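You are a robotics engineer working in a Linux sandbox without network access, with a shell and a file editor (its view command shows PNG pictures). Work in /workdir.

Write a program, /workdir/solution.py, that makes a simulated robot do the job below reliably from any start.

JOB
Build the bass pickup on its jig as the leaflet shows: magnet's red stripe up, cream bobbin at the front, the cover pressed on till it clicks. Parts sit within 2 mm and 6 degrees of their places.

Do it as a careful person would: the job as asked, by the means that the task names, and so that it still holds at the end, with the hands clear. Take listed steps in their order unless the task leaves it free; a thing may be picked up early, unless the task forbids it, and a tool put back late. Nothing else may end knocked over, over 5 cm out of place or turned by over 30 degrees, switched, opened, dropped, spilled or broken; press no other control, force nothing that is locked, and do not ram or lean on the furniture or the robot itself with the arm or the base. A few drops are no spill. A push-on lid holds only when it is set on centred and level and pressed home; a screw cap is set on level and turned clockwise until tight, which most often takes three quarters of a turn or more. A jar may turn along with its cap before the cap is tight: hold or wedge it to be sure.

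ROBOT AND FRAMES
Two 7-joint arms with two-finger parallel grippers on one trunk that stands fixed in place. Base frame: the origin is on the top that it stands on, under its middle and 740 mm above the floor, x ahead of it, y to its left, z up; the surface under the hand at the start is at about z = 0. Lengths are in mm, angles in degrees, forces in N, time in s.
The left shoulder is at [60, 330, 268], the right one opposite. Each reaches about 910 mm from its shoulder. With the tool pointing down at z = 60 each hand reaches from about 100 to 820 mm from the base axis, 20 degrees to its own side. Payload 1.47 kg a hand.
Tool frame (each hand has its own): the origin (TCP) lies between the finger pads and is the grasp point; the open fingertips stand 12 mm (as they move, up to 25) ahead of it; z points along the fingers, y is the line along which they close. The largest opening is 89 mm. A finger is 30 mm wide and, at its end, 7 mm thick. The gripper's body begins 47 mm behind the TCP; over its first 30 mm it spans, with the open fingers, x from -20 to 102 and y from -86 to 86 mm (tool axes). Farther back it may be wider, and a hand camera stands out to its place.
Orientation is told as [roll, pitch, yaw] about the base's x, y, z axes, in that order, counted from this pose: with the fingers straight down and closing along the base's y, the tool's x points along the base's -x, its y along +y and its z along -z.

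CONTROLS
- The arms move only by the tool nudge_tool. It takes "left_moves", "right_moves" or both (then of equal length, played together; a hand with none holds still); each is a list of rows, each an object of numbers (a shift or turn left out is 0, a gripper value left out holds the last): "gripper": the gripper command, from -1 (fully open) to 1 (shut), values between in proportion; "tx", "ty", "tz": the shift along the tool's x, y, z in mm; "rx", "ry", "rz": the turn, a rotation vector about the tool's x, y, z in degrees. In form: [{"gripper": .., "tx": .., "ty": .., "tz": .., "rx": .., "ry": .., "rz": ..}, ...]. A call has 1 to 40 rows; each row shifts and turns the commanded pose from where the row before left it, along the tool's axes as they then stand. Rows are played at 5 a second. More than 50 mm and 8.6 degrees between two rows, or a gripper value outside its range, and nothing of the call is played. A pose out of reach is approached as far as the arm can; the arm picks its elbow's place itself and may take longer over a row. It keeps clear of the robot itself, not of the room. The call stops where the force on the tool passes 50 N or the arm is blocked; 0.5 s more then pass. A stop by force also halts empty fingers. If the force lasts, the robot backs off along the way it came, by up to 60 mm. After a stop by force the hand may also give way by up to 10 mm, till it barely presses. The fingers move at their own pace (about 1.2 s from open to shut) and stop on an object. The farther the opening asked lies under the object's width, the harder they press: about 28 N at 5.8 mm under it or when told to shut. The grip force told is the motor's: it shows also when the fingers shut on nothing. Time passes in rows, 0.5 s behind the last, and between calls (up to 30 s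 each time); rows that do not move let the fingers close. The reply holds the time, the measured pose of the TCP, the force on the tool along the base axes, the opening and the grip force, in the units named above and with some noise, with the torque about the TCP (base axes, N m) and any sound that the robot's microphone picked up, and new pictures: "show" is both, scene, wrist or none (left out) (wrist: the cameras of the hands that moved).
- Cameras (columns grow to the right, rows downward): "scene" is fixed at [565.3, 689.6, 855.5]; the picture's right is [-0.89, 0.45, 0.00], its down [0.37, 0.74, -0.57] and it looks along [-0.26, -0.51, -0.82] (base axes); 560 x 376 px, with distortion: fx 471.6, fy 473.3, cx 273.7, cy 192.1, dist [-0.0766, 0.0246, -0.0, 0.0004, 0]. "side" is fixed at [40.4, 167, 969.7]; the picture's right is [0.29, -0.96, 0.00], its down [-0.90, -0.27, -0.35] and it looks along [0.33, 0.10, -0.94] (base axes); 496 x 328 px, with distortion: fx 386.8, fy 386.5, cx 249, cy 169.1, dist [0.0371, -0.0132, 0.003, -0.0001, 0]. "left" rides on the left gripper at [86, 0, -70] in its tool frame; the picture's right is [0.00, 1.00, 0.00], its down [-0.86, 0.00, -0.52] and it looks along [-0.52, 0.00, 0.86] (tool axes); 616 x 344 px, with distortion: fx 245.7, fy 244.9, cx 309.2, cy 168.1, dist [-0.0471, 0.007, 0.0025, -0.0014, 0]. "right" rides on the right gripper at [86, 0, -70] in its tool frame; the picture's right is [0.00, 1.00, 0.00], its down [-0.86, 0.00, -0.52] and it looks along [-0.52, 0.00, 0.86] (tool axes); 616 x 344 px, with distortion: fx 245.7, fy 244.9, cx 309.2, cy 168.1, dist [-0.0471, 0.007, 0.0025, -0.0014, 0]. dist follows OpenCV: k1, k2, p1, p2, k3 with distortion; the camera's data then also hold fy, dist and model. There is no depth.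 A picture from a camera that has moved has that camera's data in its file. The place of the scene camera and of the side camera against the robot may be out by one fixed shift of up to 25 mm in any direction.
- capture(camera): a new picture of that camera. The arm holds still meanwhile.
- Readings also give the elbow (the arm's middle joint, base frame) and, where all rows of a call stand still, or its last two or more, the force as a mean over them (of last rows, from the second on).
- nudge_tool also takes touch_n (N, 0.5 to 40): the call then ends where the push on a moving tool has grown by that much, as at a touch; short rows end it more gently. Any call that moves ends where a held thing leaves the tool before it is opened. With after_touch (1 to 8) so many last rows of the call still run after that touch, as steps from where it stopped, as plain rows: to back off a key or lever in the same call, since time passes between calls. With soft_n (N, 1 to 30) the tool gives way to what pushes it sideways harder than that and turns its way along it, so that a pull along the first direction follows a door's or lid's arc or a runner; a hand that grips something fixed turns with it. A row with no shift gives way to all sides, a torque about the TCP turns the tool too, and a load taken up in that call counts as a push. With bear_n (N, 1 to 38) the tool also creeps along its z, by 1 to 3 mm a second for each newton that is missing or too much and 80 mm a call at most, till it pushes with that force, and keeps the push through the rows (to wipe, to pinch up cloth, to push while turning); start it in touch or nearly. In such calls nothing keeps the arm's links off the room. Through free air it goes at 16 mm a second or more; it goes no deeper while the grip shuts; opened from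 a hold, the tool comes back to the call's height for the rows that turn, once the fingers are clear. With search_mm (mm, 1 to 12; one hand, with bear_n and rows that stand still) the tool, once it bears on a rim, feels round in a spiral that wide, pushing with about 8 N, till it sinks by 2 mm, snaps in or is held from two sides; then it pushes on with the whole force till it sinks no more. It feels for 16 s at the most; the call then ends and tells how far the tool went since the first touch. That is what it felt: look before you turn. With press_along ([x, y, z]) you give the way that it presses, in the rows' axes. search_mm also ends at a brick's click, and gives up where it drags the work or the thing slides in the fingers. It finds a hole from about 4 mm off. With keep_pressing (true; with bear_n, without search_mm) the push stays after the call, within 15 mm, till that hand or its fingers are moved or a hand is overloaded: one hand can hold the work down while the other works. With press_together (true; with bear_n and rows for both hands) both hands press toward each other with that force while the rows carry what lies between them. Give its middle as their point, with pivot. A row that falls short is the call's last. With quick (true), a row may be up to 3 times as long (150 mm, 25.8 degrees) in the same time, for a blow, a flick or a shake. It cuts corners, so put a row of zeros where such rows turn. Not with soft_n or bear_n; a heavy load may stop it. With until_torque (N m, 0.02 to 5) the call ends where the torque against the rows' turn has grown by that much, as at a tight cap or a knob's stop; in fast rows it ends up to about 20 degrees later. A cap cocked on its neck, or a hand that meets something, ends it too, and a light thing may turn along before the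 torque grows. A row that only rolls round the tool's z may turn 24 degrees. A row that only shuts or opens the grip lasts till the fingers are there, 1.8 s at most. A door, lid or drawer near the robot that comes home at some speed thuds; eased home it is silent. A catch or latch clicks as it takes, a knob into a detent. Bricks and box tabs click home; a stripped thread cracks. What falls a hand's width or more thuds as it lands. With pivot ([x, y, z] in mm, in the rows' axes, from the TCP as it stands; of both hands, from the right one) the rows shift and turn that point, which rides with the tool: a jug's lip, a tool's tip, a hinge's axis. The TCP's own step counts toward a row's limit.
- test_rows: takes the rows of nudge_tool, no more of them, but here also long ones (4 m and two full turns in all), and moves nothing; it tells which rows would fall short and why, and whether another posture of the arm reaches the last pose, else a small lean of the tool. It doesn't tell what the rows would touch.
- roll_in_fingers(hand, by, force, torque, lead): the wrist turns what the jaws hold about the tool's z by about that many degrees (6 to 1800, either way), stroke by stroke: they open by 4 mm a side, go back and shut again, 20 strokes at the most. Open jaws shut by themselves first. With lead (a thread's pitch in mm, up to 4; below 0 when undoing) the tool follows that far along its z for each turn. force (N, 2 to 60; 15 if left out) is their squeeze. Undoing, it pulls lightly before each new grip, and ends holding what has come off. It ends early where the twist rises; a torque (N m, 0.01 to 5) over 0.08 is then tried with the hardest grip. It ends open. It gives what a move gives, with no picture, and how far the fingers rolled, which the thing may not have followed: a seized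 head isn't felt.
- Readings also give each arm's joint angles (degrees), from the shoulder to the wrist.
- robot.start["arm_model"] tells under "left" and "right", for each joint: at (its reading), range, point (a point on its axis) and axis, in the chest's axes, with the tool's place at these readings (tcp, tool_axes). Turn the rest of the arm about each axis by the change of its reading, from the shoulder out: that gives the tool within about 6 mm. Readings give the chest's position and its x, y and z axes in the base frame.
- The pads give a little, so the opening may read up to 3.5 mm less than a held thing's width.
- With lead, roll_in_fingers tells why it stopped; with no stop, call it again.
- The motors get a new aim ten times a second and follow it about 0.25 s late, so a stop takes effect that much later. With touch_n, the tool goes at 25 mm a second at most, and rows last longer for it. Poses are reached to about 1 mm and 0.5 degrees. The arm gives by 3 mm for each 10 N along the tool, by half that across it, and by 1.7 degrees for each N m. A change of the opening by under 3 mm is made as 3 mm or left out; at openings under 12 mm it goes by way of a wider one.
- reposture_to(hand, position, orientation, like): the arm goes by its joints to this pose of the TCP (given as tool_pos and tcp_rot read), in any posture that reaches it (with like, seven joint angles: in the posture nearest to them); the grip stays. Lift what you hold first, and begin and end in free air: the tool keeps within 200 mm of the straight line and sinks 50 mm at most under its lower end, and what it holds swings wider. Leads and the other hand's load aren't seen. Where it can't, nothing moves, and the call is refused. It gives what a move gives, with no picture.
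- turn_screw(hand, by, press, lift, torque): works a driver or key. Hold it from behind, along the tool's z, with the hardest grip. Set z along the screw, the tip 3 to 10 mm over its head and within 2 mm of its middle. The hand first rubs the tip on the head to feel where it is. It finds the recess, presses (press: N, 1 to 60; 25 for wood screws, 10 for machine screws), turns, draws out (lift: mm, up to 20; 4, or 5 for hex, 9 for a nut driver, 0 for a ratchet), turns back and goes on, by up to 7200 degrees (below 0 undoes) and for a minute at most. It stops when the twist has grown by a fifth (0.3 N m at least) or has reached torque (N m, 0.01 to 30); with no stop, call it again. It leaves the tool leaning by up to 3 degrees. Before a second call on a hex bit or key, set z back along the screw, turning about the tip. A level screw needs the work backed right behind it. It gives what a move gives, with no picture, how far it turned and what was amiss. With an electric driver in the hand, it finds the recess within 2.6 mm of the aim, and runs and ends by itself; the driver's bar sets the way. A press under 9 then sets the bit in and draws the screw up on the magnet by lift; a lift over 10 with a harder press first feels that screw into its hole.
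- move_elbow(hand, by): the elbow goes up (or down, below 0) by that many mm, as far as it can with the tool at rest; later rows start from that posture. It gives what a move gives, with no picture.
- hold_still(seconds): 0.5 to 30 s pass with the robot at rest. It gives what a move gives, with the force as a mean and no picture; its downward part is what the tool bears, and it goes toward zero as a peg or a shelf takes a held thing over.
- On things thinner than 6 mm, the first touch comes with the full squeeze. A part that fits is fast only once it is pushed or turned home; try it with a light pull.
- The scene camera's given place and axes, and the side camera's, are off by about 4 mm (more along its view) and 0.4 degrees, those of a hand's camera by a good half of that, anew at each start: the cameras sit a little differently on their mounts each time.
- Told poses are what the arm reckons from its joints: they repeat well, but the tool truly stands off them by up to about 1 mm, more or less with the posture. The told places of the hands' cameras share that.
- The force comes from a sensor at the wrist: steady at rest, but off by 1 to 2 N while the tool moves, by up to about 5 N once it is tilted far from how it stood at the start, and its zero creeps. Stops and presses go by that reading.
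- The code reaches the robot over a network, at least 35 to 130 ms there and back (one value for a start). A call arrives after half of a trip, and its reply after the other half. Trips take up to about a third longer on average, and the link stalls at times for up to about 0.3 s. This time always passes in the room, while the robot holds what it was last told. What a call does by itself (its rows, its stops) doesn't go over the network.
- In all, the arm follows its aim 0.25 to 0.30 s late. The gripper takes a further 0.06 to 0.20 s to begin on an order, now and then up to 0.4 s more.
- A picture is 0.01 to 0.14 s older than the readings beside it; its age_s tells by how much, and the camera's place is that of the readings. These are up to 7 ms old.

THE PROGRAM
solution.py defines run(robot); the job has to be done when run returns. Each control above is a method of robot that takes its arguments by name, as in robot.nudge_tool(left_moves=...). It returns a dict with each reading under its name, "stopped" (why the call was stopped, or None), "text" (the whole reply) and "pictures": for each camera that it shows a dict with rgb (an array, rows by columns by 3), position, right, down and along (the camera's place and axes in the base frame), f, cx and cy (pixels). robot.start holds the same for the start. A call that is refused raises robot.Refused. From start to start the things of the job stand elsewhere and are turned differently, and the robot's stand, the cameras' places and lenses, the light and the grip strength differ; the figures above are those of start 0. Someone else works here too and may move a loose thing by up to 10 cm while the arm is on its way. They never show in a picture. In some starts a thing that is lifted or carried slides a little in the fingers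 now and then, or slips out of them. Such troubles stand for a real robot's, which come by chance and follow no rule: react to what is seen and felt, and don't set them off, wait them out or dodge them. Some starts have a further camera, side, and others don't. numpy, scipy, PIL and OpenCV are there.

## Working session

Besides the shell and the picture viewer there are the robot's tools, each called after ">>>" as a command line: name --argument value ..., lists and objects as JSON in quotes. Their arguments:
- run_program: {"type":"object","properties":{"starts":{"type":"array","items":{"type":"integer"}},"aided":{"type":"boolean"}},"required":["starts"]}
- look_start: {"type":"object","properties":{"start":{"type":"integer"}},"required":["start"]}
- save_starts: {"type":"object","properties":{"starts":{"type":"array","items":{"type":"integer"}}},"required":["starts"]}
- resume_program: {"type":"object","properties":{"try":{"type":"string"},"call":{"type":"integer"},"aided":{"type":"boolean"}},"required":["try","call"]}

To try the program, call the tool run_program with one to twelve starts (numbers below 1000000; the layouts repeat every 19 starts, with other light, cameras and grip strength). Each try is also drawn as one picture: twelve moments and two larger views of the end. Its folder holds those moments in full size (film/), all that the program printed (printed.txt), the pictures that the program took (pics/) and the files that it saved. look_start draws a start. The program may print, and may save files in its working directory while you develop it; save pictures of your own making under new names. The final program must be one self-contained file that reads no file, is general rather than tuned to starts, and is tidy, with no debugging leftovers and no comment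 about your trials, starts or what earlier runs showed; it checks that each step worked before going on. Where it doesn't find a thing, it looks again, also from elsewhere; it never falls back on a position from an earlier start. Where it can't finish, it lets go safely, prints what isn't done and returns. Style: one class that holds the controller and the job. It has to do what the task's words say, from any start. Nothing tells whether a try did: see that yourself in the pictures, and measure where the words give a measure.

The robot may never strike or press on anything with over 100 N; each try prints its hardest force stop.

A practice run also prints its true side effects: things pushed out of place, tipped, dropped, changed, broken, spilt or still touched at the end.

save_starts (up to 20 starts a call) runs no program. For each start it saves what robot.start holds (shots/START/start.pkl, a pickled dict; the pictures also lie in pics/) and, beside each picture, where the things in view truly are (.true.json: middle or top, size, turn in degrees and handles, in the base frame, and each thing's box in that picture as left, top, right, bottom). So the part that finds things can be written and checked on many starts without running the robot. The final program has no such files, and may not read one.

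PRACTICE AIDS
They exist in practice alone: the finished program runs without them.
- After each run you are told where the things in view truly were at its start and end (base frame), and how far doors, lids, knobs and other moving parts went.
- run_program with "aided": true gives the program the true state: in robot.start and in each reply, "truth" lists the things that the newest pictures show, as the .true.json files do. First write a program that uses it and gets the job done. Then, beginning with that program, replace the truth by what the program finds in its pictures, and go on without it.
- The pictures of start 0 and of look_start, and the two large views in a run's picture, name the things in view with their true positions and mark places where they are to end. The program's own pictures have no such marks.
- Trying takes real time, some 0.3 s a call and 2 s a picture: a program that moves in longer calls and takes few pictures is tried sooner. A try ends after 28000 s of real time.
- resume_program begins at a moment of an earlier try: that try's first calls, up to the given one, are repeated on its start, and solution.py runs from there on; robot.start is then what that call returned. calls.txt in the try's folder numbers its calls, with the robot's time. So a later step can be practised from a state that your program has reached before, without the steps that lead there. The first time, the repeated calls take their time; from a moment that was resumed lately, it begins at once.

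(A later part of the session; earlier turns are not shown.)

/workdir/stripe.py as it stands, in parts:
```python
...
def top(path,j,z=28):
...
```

View /workdir/view/slips026.png

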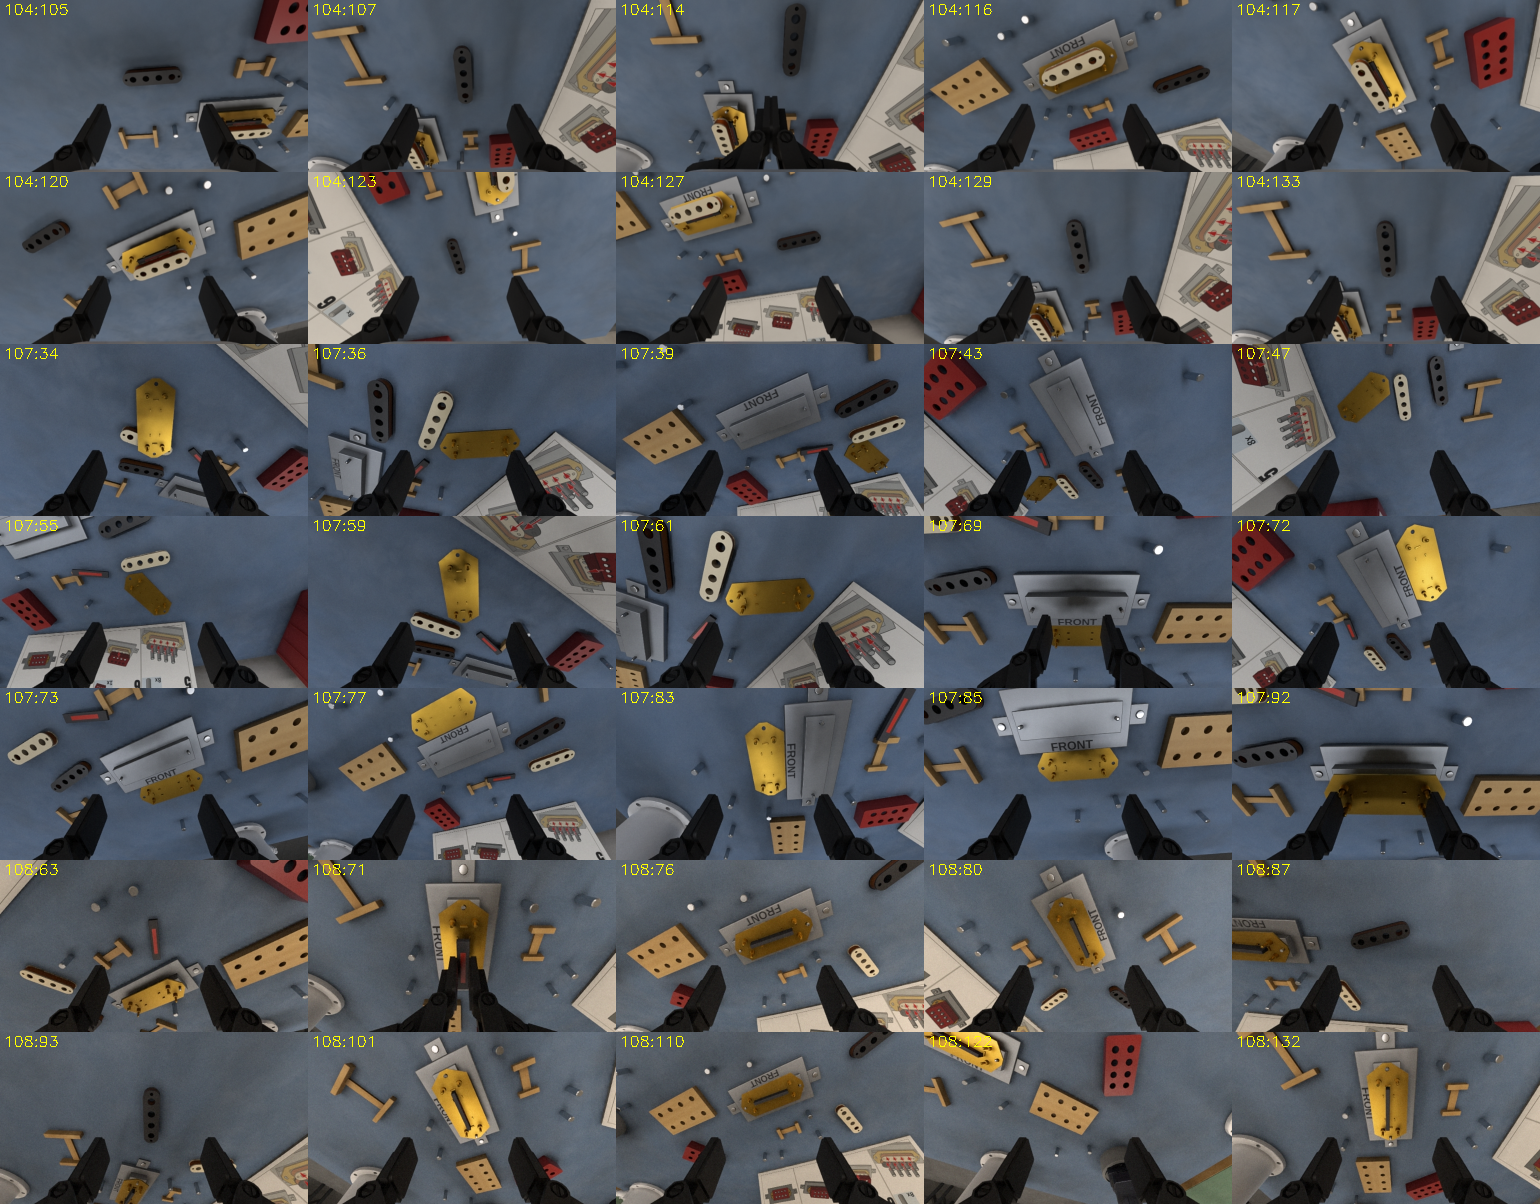

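>>> run_program --starts '[109,112,114,115,116,117,118]' --aided false

```text
start 109: the program ran to its end; ended at 618 s after 287 calls; force stops 0; side effects: none; picture: runs/027_start109/film.png
truly, at the start (base frame, mm): brass baseplate middle [553.0, 191.0, 9.0], turned -154.0 degrees; bar magnet middle [428.0, 99.0, 13.0], turned -121.0 degrees; cream bobbin middle [539.0, 259.0, 7.0], turned -124.0 degrees; black bobbin middle [498.0, 317.0, 7.0], turned -122.0 degrees; pole piece middle [145.0, 16.0, 13.0], turned 172.0 degrees; pole piece middle [373.0, 78.0, 13.0], turned 47.0 degrees; pole piece middle [390.0, 3.0, 13.0], turned 93.0 degrees; pole piece middle [256.0, 305.0, 13.0], turned -12.0 degrees; pole piece middle [363.0, 302.0, 13.0], turned -166.0 degrees; pole piece middle [236.0, 232.0, 13.0], turned -139.0 degrees; pole piece middle [444.0, 30.0, 13.0], turned -134.0 degrees; pole piece middle [178.0, -46.0, 13.0], turned -41.0 degrees; pickup cover middle [294.0, 41.0, 11.0], turned -132.0 degrees; leaflet middle [663.0, 39.0, 133.0], turned -130.0 degrees; magnet rest middle [428.0, 99.0, 5.0], turned -121.0 degrees; baseplate rest middle [456.0, 371.0, 6.0], turned -135.0 degrees
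truly, at the end (base frame, mm): brass baseplate middle [354.0, 198.0, 29.0], turned -135.0 degrees; bar magnet middle [354.0, 199.0, 25.0], turned 45.0 degrees; cream bobbin middle [346.0, 207.0, 35.0], turned -135.0 degrees; black bobbin middle [362.0, 190.0, 35.0], turned -135.0 degrees; pole piece middle [342.0, 170.0, 35.0], turned -53.0 degrees; pole piece middle [355.0, 183.0, 35.0], turned 130.0 degrees; pole piece middle [382.0, 210.0, 35.0], turned 175.0 degrees; pole piece middle [339.0, 200.0, 35.0], turned 34.0 degrees; pole piece middle [352.0, 213.0, 35.0], turned -125.0 degrees; pole piece middle [366.0, 227.0, 35.0], turned -80.0 degrees; pole piece middle [325.0, 186.0, 35.0], turned -53.0 degrees; pole piece middle [369.0, 197.0, 35.0], turned 77.0 degrees; pickup cover middle [354.0, 198.0, 33.0], turned 44.0 degrees; magnet rest middle [428.0, 99.0, 5.0], turned -121.0 degrees; pole rack middle [191.0, 92.0, 7.0], turned -135.0 degrees; baseplate rest middle [456.0, 371.0, 6.0], turned -135.0 degrees
Setback: the part slipped out of the fingers
The pickup is built and the cover has clicked.

start 112: the program ran to its end; ended at 565 s after 267 calls; force stops 0; side effects: none; picture: runs/027_start112/film.png
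truly, at the start (base frame, mm): brass baseplate middle [233.0, 276.0, 9.0], turned -73.0 degrees; bar magnet middle [406.0, 110.0, 13.0], turned -172.0 degrees; cream bobbin middle [487.0, 153.0, 7.0], turned 71.0 degrees; black bobbin middle [491.0, 287.0, 7.0], turned -128.0 degrees; pole piece middle [247.0, 54.0, 13.0], turned 47.0 degrees; pole piece middle [195.0, -103.0, 13.0], turned 164.0 degrees; pole piece middle [142.0, 171.0, 13.0], turned 107.0 degrees; pole piece middle [62.0, 61.0, 13.0], turned -11.0 degrees; pole piece middle [373.0, 278.0, 13.0], turned 157.0 degrees; pole piece middle [145.0, -41.0, 13.0], turned -40.0 degrees; pole piece middle [313.0, 42.0, 13.0], turned -48.0 degrees; pole piece middle [313.0, -152.0, 13.0], turned -151.0 degrees; pickup cover middle [255.0, -14.0, 11.0], turned -135.0 degrees; leaflet middle [548.0, -52.0, 133.0], turned -134.0 degrees; magnet rest middle [385.0, 103.0, 5.0], turned -145.0 degrees; baseplate rest middle [421.0, 336.0, 6.0], turned -135.0 degrees
truly, at the end (base frame, mm): brass baseplate middle [318.0, 162.0, 29.0], turned -135.0 degrees; bar magnet middle [318.0, 161.0, 25.0], turned -135.0 degrees; cream bobbin middle [310.0, 170.0, 35.0], turned -135.0 degrees; black bobbin middle [326.0, 154.0, 35.0], turned -135.0 degrees; pole piece middle [330.0, 190.0, 35.0], turned 146.0 degrees; pole piece middle [306.0, 134.0, 35.0], turned -75.0 degrees; pole piece middle [303.0, 164.0, 35.0], turned -146.0 degrees; pole piece middle [320.0, 147.0, 35.0], turned 10.0 degrees; pole piece middle [317.0, 177.0, 35.0], turned -158.0 degrees; pole piece middle [346.0, 174.0, 35.0], turned 76.0 degrees; pole piece middle [290.0, 150.0, 35.0], turned 34.0 degrees; pole piece middle [333.0, 160.0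, 35.0], turned -63.0 degrees; pickup cover middle [318.0, 162.0, 33.0], turned 45.0 degrees; magnet rest middle [385.0, 103.0, 5.0], turned -145.0 degrees; pole rack middle [156.0, 57.0, 7.0], turned -135.0 degrees; baseplate rest middle [421.0, 336.0, 6.0], turned -135.0 degrees
The pickup is built and the cover has clicked.

start 114: the program ran to its end; ended at 738 s after 335 calls; force stops 0; side effects: none; picture: runs/027_start114/film.png
truly, at the start (base frame, mm): brass baseplate middle [306.0, 337.0, 9.0], turned 92.0 degrees; bar magnet middle [465.0, 210.0, 3.0], turned 51.0 degrees; cream bobbin middle [564.0, 228.0, 7.0], turned -124.0 degrees; black bobbin middle [532.0, 348.0, 7.0], turned -142.0 degrees; pole piece middle [263.0, 59.0, 13.0], turned 118.0 degrees; pole piece middle [203.0, 186.0, 13.0], turned 112.0 degrees; pole piece middle [68.0, 160.0, 13.0], turned 114.0 degrees; pole piece middle [350.0, 56.0, 13.0], turned -12.0 degrees; pole piece middle [514.0, 253.0, 13.0], turned 174.0 degrees; pole piece middle [435.0, 242.0, 5.0], turned 45.0 degrees; pole piece middle [214.0, 276.0, 13.0], turned -15.0 degrees; pole piece middle [390.0, 159.0, 13.0], turned 141.0 degrees; pickup cover middle [291.0, -16.0, 11.0], turned -154.0 degrees; leaflet middle [608.0, 16.0, 133.0], turned -146.0 degrees; magnet rest middle [424.0, 127.0, 5.0], turned -135.0 degrees; baseplate rest middle [456.0, 371.0, 6.0], turned -135.0 degrees
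truly, at the end (base frame, mm): brass baseplate middle [354.0, 198.0, 29.0], turned 45.0 degrees; bar magnet middle [354.0, 198.0, 25.0], turned 44.0 degrees; cream bobbin middle [346.0, 206.0, 35.0], turned -135.0 degrees; black bobbin middle [362.0, 190.0, 35.0], turned -135.0 degrees; pole piece middle [366.0, 226.0, 35.0], turned -139.0 degrees; pole piece middle [339.0, 199.0, 35.0], turned -169.0 degrees; pole piece middle [356.0, 183.0, 35.0], turned -146.0 degrees; pole piece middle [369.0, 197.0, 35.0], turned 81.0 degrees; pole piece middle [382.0, 210.0, 35.0], turned -149.0 degrees; pole piece middle [342.0, 170.0, 35.0], turned 11.0 degrees; pole piece middle [352.0, 213.0, 35.0], turned 58.0 degrees; pole piece middle [325.0, 186.0, 35.0], turned -151.0 degrees; pickup cover middle [354.0, 198.0, 33.0], turned -135.0 degrees; magnet rest middle [424.0, 127.0, 5.0], turned -135.0 degrees; pole rack middle [191.0, 92.0, 7.0], turned -135.0 degrees; baseplate rest middle [456.0, 371.0, 6.0], turned -135.0 degrees
Setback: the part slipped out of the fingers
Setback: the baseplate is not between the fingers
The pickup is built and the cover has clicked.

start 115: the program ran to its end; ended at 770 s after 355 calls; force stops 0; side effects: none; picture: runs/027_start115/film.png
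truly, at the start (base frame, mm): brass baseplate middle [623.0, 223.0, 9.0], turned -115.0 degrees; bar magnet middle [392.0, 135.0, 5.0], turned -22.0 degrees; cream bobbin middle [567.0, 253.0, 7.0], turned -148.0 degrees; black bobbin middle [535.0, 315.0, 7.0], turned -136.0 degrees; pole piece middle [349.0, -85.0, 13.0], turned -41.0 degrees; pole piece middle [466.0, 300.0, 13.0], turned -114.0 degrees; pole piece middle [482.0, 178.0, 13.0], turned 62.0 degrees; pole piece middle [525.0, 89.0, 13.0], turned -175.0 degrees; pole piece middle [261.0, 229.0, 13.0], turned 28.0 degrees; pole piece middle [233.0, 243.0, 13.0], turned -23.0 degrees; pole piece middle [200.0, -27.0, 13.0], turned -174.0 degrees; pole piece middle [342.0, 256.0, 13.0], turned -109.0 degrees; pickup cover middle [401.0, 2.0, 11.0], turned -155.0 degrees; leaflet middle [575.0, -54.0, 133.0], turned -135.0 degrees; magnet rest middle [414.0, 119.0, 5.0], turned -139.0 degrees; baseplate rest middle [456.0, 371.0, 6.0], turned -135.0 degrees
truly, at the end (base frame, mm): brass baseplate middle [353.0, 197.0, 29.0], turned -135.0 degrees; bar magnet middle [353.0, 198.0, 25.0], turned 45.0 degrees; cream bobbin middle [345.0, 205.0, 35.0], turned -135.0 degrees; black bobbin middle [362.0, 189.0, 35.0], turned -135.0 degrees; pole piece middle [341.0, 169.0, 35.0], turned 124.0 degrees; pole piece middle [352.0, 212.0, 35.0], turned -69.0 degrees; pole piece middle [382.0, 209.0, 35.0], turned 124.0 degrees; pole piece middle [369.0, 196.0, 35.0], turned -146.0 degrees; pole piece middle [339.0, 199.0, 35.0], turned 102.0 degrees; pole piece middle [366.0, 226.0, 35.0], turned 34.0 degrees; pole piece middle [325.0, 185.0, 35.0], turned -79.0 degrees; pole piece middle [355.0, 183.0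, 35.0], turned -43.0 degrees; pickup cover middle [353.0, 197.0, 33.0], turned -134.0 degrees; magnet rest middle [414.0, 119.0, 5.0], turned -139.0 degrees; pole rack middle [191.0, 92.0, 7.0], turned -135.0 degrees; baseplate rest middle [456.0, 371.0, 6.0], turned -135.0 degrees
Setback: the magnet did not go in
Setback: the part slipped out of the fingers
The pickup is built and the cover has clicked.

start 116: the program ran to its end; ended at 637 s after 302 calls; force stops 0; side effects: none; picture: runs/027_start116/film.png
truly, at the start (base frame, mm): brass baseplate middle [292.0, 356.0, 16.0], turned -170.0 degrees; bar magnet middle [377.0, 61.0, 11.0], turned 105.0 degrees; cream bobbin middle [503.0, 103.0, 7.0], turned -138.0 degrees; black bobbin middle [471.0, 325.0, 7.0], turned -155.0 degrees; pole piece middle [468.0, 161.0, 13.0], turned 81.0 degrees; pole piece middle [407.0, 10.0, 13.0], turned 111.0 degrees; pole piece middle [131.0, 144.0, 13.0], turned -166.0 degrees; pole piece middle [86.0, 157.0, 13.0], turned -73.0 degrees; pole piece middle [45.0, 150.0, 13.0], turned 112.0 degrees; pole piece middle [303.0, 38.0, 13.0], turned 44.0 degrees; pole piece middle [218.0, 291.0, 13.0], turned 2.0 degrees; pole piece middle [155.0, 195.0, 13.0], turned 26.0 degrees; pickup cover middle [246.0, -19.0, 11.0], turned -118.0 degrees; leaflet middle [548.0, -67.0, 133.0], turned -143.0 degrees; magnet rest middle [389.0, 92.0, 5.0], turned -135.0 degrees; baseplate rest middle [374.0, 343.0, 6.0], turned -148.0 degrees
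truly, at the end (base frame, mm): brass baseplate middle [318.0, 163.0, 29.0], turned 45.0 degrees; bar magnet middle [317.0, 163.0, 25.0], turned -135.0 degrees; cream bobbin middle [310.0, 171.0, 35.0], turned -135.0 degrees; black bobbin middle [326.0, 155.0, 35.0], turned -135.0 degrees; pole piece middle [319.0, 148.0, 35.0], turned 146.0 degrees; pole piece middle [303.0, 164.0, 35.0], turned 153.0 degrees; pole piece middle [290.0, 151.0, 35.0], turned -56.0 degrees; pole piece middle [333.0, 161.0, 35.0], turned 59.0 degrees; pole piece middle [306.0, 134.0, 35.0], turned -146.0 degrees; pole piece middle [346.0, 175.0, 35.0], turned 121.0 degrees; pole piece middle [330.0, 191.0, 35.0], turned 67.0 degrees; pole piece middle [317.0, 177.0, 35.0], turned 123.0 degrees; pickup cover middle [318.0, 163.0, 33.0], turned 45.0 degrees; magnet rest middle [389.0, 92.0, 5.0], turned -135.0 degrees; baseplate rest middle [374.0, 343.0, 6.0], turned -148.0 degrees; pole rack middle [156.0, 57.0, 7.0], turned -135.0 degrees
Setback: the cream bobbin is not between the fingers
The pickup is built and the cover has clicked.

start 117: the program ran to its end; ended at 627 s after 289 calls; force stops 0; side effects: none; picture: runs/027_start117/film.png
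truly, at the start (base frame, mm): brass baseplate middle [509.0, 172.0, 17.0], turned 120.0 degrees; bar magnet middle [410.0, 129.0, 5.0], turned 151.0 degrees; cream bobbin middle [499.0, 227.0, 7.0], turned -128.0 degrees; black bobbin middle [492.0, 294.0, 7.0], turned -130.0 degrees; pole piece middle [102.0, 61.0, 13.0], turned -47.0 degrees; pole piece middle [245.0, 73.0, 5.0], turned 7.0 degrees; pole piece middle [157.0, 188.0, 13.0], turned 41.0 degrees; pole piece middle [215.0, 313.0, 13.0], turned -178.0 degrees; pole piece middle [190.0, -21.0, 13.0], turned 35.0 degrees; pole piece middle [419.0, 173.0, 13.0], turned 27.0 degrees; pole piece middle [226.0, 26.0, 13.0], turned 167.0 degrees; pole piece middle [46.0, 203.0, 13.0], turned -105.0 degrees; pickup cover middle [346.0, 71.0, 11.0], turned -173.0 degrees; leaflet middle [623.0, 4.0, 133.0], turned -138.0 degrees; magnet rest middle [438.0, 124.0, 5.0], turned -128.0 degrees; baseplate rest middle [456.0, 371.0, 6.0], turned -135.0 degrees
truly, at the end (base frame, mm): brass baseplate middle [354.0, 198.0, 29.0], turned 45.0 degrees; bar magnet middle [354.0, 198.0, 25.0], turned -135.0 degrees; cream bobbin middle [346.0, 206.0, 35.0], turned -135.0 degrees; black bobbin middle [362.0, 189.0, 35.0], turned -135.0 degrees; pole piece middle [355.0, 183.0, 35.0], turned -23.0 degrees; pole piece middle [342.0, 169.0, 35.0], turned 54.0 degrees; pole piece middle [352.0, 213.0, 35.0], turned 147.0 degrees; pole piece middle [339.0, 199.0, 35.0], turned -128.0 degrees; pole piece middle [382.0, 210.0, 35.0], turned 146.0 degrees; pole piece middle [366.0, 226.0, 35.0], turned 102.0 degrees; pole piece middle [325.0, 186.0, 35.0], turned -86.0 degrees; pole piece middle [369.0, 196.0, 35.0],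 turned 12.0 degrees; pickup cover middle [354.0, 198.0, 33.0], turned -135.0 degrees; magnet rest middle [438.0, 124.0, 5.0], turned -127.0 degrees; pole rack middle [188.0, 107.0, 7.0], turned -153.0 degrees; baseplate rest middle [456.0, 371.0, 6.0], turned -135.0 degrees
The pickup is built and the cover has clicked.

start 118: the program ran to its end; ended at 734 s after 322 calls; force stops 0; side effects: none; picture: runs/027_start118/film.png
truly, at the start (base frame, mm): brass baseplate middle [605.0, 205.0, 9.0], turned -150.0 degrees; bar magnet middle [386.0, 67.0, 3.0], turned -58.0 degrees; cream bobbin middle [529.0, 235.0, 7.0], turned -132.0 degrees; black bobbin middle [542.0, 320.0, 7.0], turned 58.0 degrees; pole piece middle [232.0, 321.0, 13.0], turned 59.0 degrees; pole piece middle [457.0, 292.0, 13.0], turned 1.0 degrees; pole piece middle [284.0, 285.0, 13.0], turned 36.0 degrees; pole piece middle [390.0, -66.0, 13.0], turned 45.0 degrees; pole piece middle [56.0, 57.0, 13.0], turned 159.0 degrees; pole piece middle [494.0, 165.0, 13.0], turned 122.0 degrees; pole piece middle [313.0, 230.0, 13.0], turned 124.0 degrees; pole piece middle [376.0, 10.0, 13.0], turned -112.0 degrees; pickup cover middle [267.0, -47.0, 11.0], turned -137.0 degrees; leaflet middle [572.0, -64.0, 133.0], turned -135.0 degrees; magnet rest middle [424.0, 127.0, 5.0], turned -135.0 degrees; baseplate rest middle [456.0, 371.0, 6.0], turned -135.0 degrees
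truly, at the end (base frame, mm): brass baseplate middle [354.0, 198.0, 29.0], turned -135.0 degrees; bar magnet middle [354.0, 197.0, 25.0], turned 45.0 degrees; cream bobbin middle [346.0, 206.0, 35.0], turned -135.0 degrees; black bobbin middle [362.0, 190.0, 35.0], turned 45.0 degrees; pole piece middle [339.0, 199.0, 35.0], turned 98.0 degrees; pole piece middle [352.0, 213.0, 35.0], turned 48.0 degrees; pole piece middle [366.0, 226.0, 35.0], turned 101.0 degrees; pole piece middle [382.0, 210.0, 35.0], turned -146.0 degrees; pole piece middle [355.0, 183.0, 35.0], turned -169.0 degrees; pole piece middle [369.0, 196.0, 35.0], turned 169.0 degrees; pole piece middle [325.0, 186.0, 35.0], turned -169.0 degrees; pole piece middle [342.0, 169.0, 35.0], turned -34.0 degrees; pickup cover middle [354.0, 198.0, 33.0], turned 45.0 degrees; magnet rest middle [424.0, 127.0, 5.0], turned -135.0 degrees; pole rack middle [191.0, 92.0, 7.0], turned -135.0 degrees; baseplate rest middle [456.0, 371.0, 6.0], turned -135.0 degrees
Setback: the part slipped out of the fingers
The pickup is built and the cover has clicked.
```

```bash
cd /workdir; cat > stripe3.py <<'E'
from stripe import *
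J={109:(354,198,45),112:(318,162,45),114:(354,198,45),115:(353,197,45),116:(318,163,45),117:(354,198,45),118:(354,198,45)}
pics=lambda s:sorted(glob.glob(f'runs/027_start{s}/pics/*_left.png')+glob.glob(f'runs/027_start{s}/pics/*_right.png'))
tiles=[]
def lab(t,x): t=t.copy(); cv2.putText(t,x,(3,14),0,0.5,(255,255,255),1); return t
for s,j in J.items():
    last=None
    for f in pics(s):
        t,dist=top(f,j)
        if t is None or dist>260: continue
        g=lambda a,b:t[a:b,110:170].reshape(-1,3).mean(0)
        brass=lambda c:c[2]>2*c[0] and c[1]>1.6*c[0]
        if all(brass(g(a,a+8)) for a in (38,54,102,116)) and not brass(g(76,86)): last=(f,t)
    tiles.append(lab(last[1],f'{s} '+last[0].split('/')[-1][:3]) if last else np.zeros((160,280,3),np.uint8))
tiles.append(0*tiles[0])
rack=[]
for f in pics(117):
    t,d=top(f,(188,107,27),14)
    if t is not None and d<420 and (t.sum(2)>60).mean()>0.9: rack.append(lab(t,'rack 117 '+f.split('/')[-1][:9]))
tiles+=[rack[i] for i in np.linspace(0,len(rack)-1,8).astype(int)]
cv2.imwrite('view/stripes027.png',np.vstack([np.hstack(tiles[i:i+4]) for i in range(0,16,4)]))
E
python stripe3.py
```

```text
(no output)
```

View /workdir/view/stripes027.png

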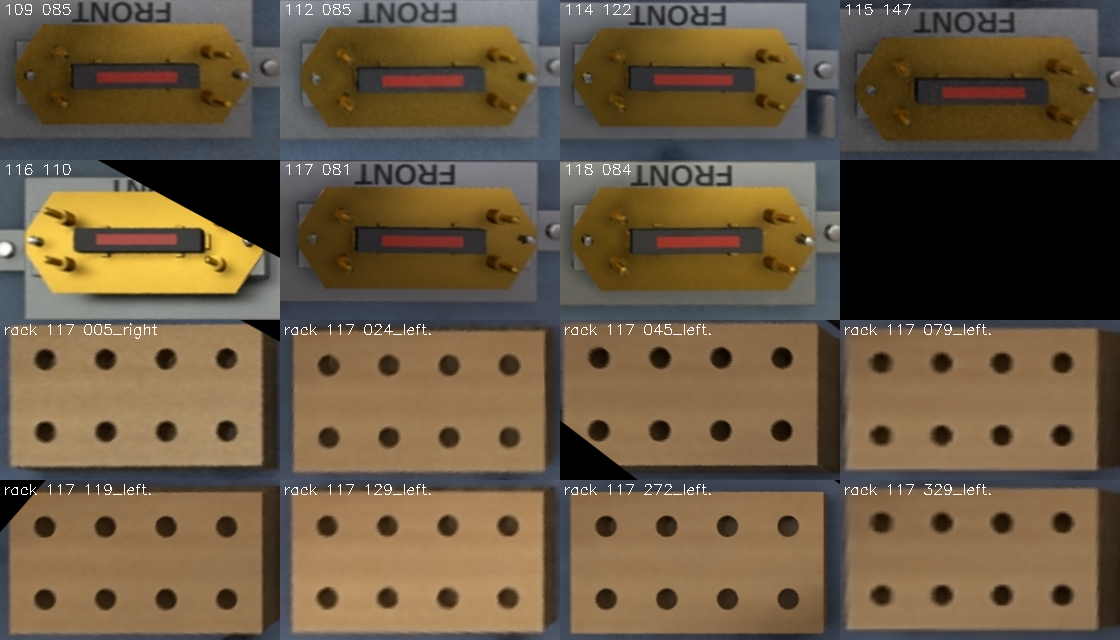

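```bash
cd /workdir && md5sum solution.py runs/026_start100/solution.py runs/027_start118/solution.py && cat runs/02[67]_start*/printed.txt | sort | uniq -c && grep -l "slipped" runs/02[67]_start*/printed.txt | wc -l
```

```text
9ac02077ce59f56c4a4d9bb025202538  solution.py
9ac02077ce59f56c4a4d9bb025202538  runs/026_start100/solution.py
9ac02077ce59f56c4a4d9bb025202538  runs/027_start118/solution.py
      1 Setback: the baseplate could not be measured
      1 Setback: the baseplate is not between the fingers
      2 Setback: the cream bobbin is not between the fingers
      1 Setback: the fingers met something beside the magnet on its side
      1 Setback: the fingers met something beside the pole
      1 Setback: the magnet did not go in
      7 Setback: the part slipped out of the fingers
     19 The pickup is built and the cover has clicked.
7
```

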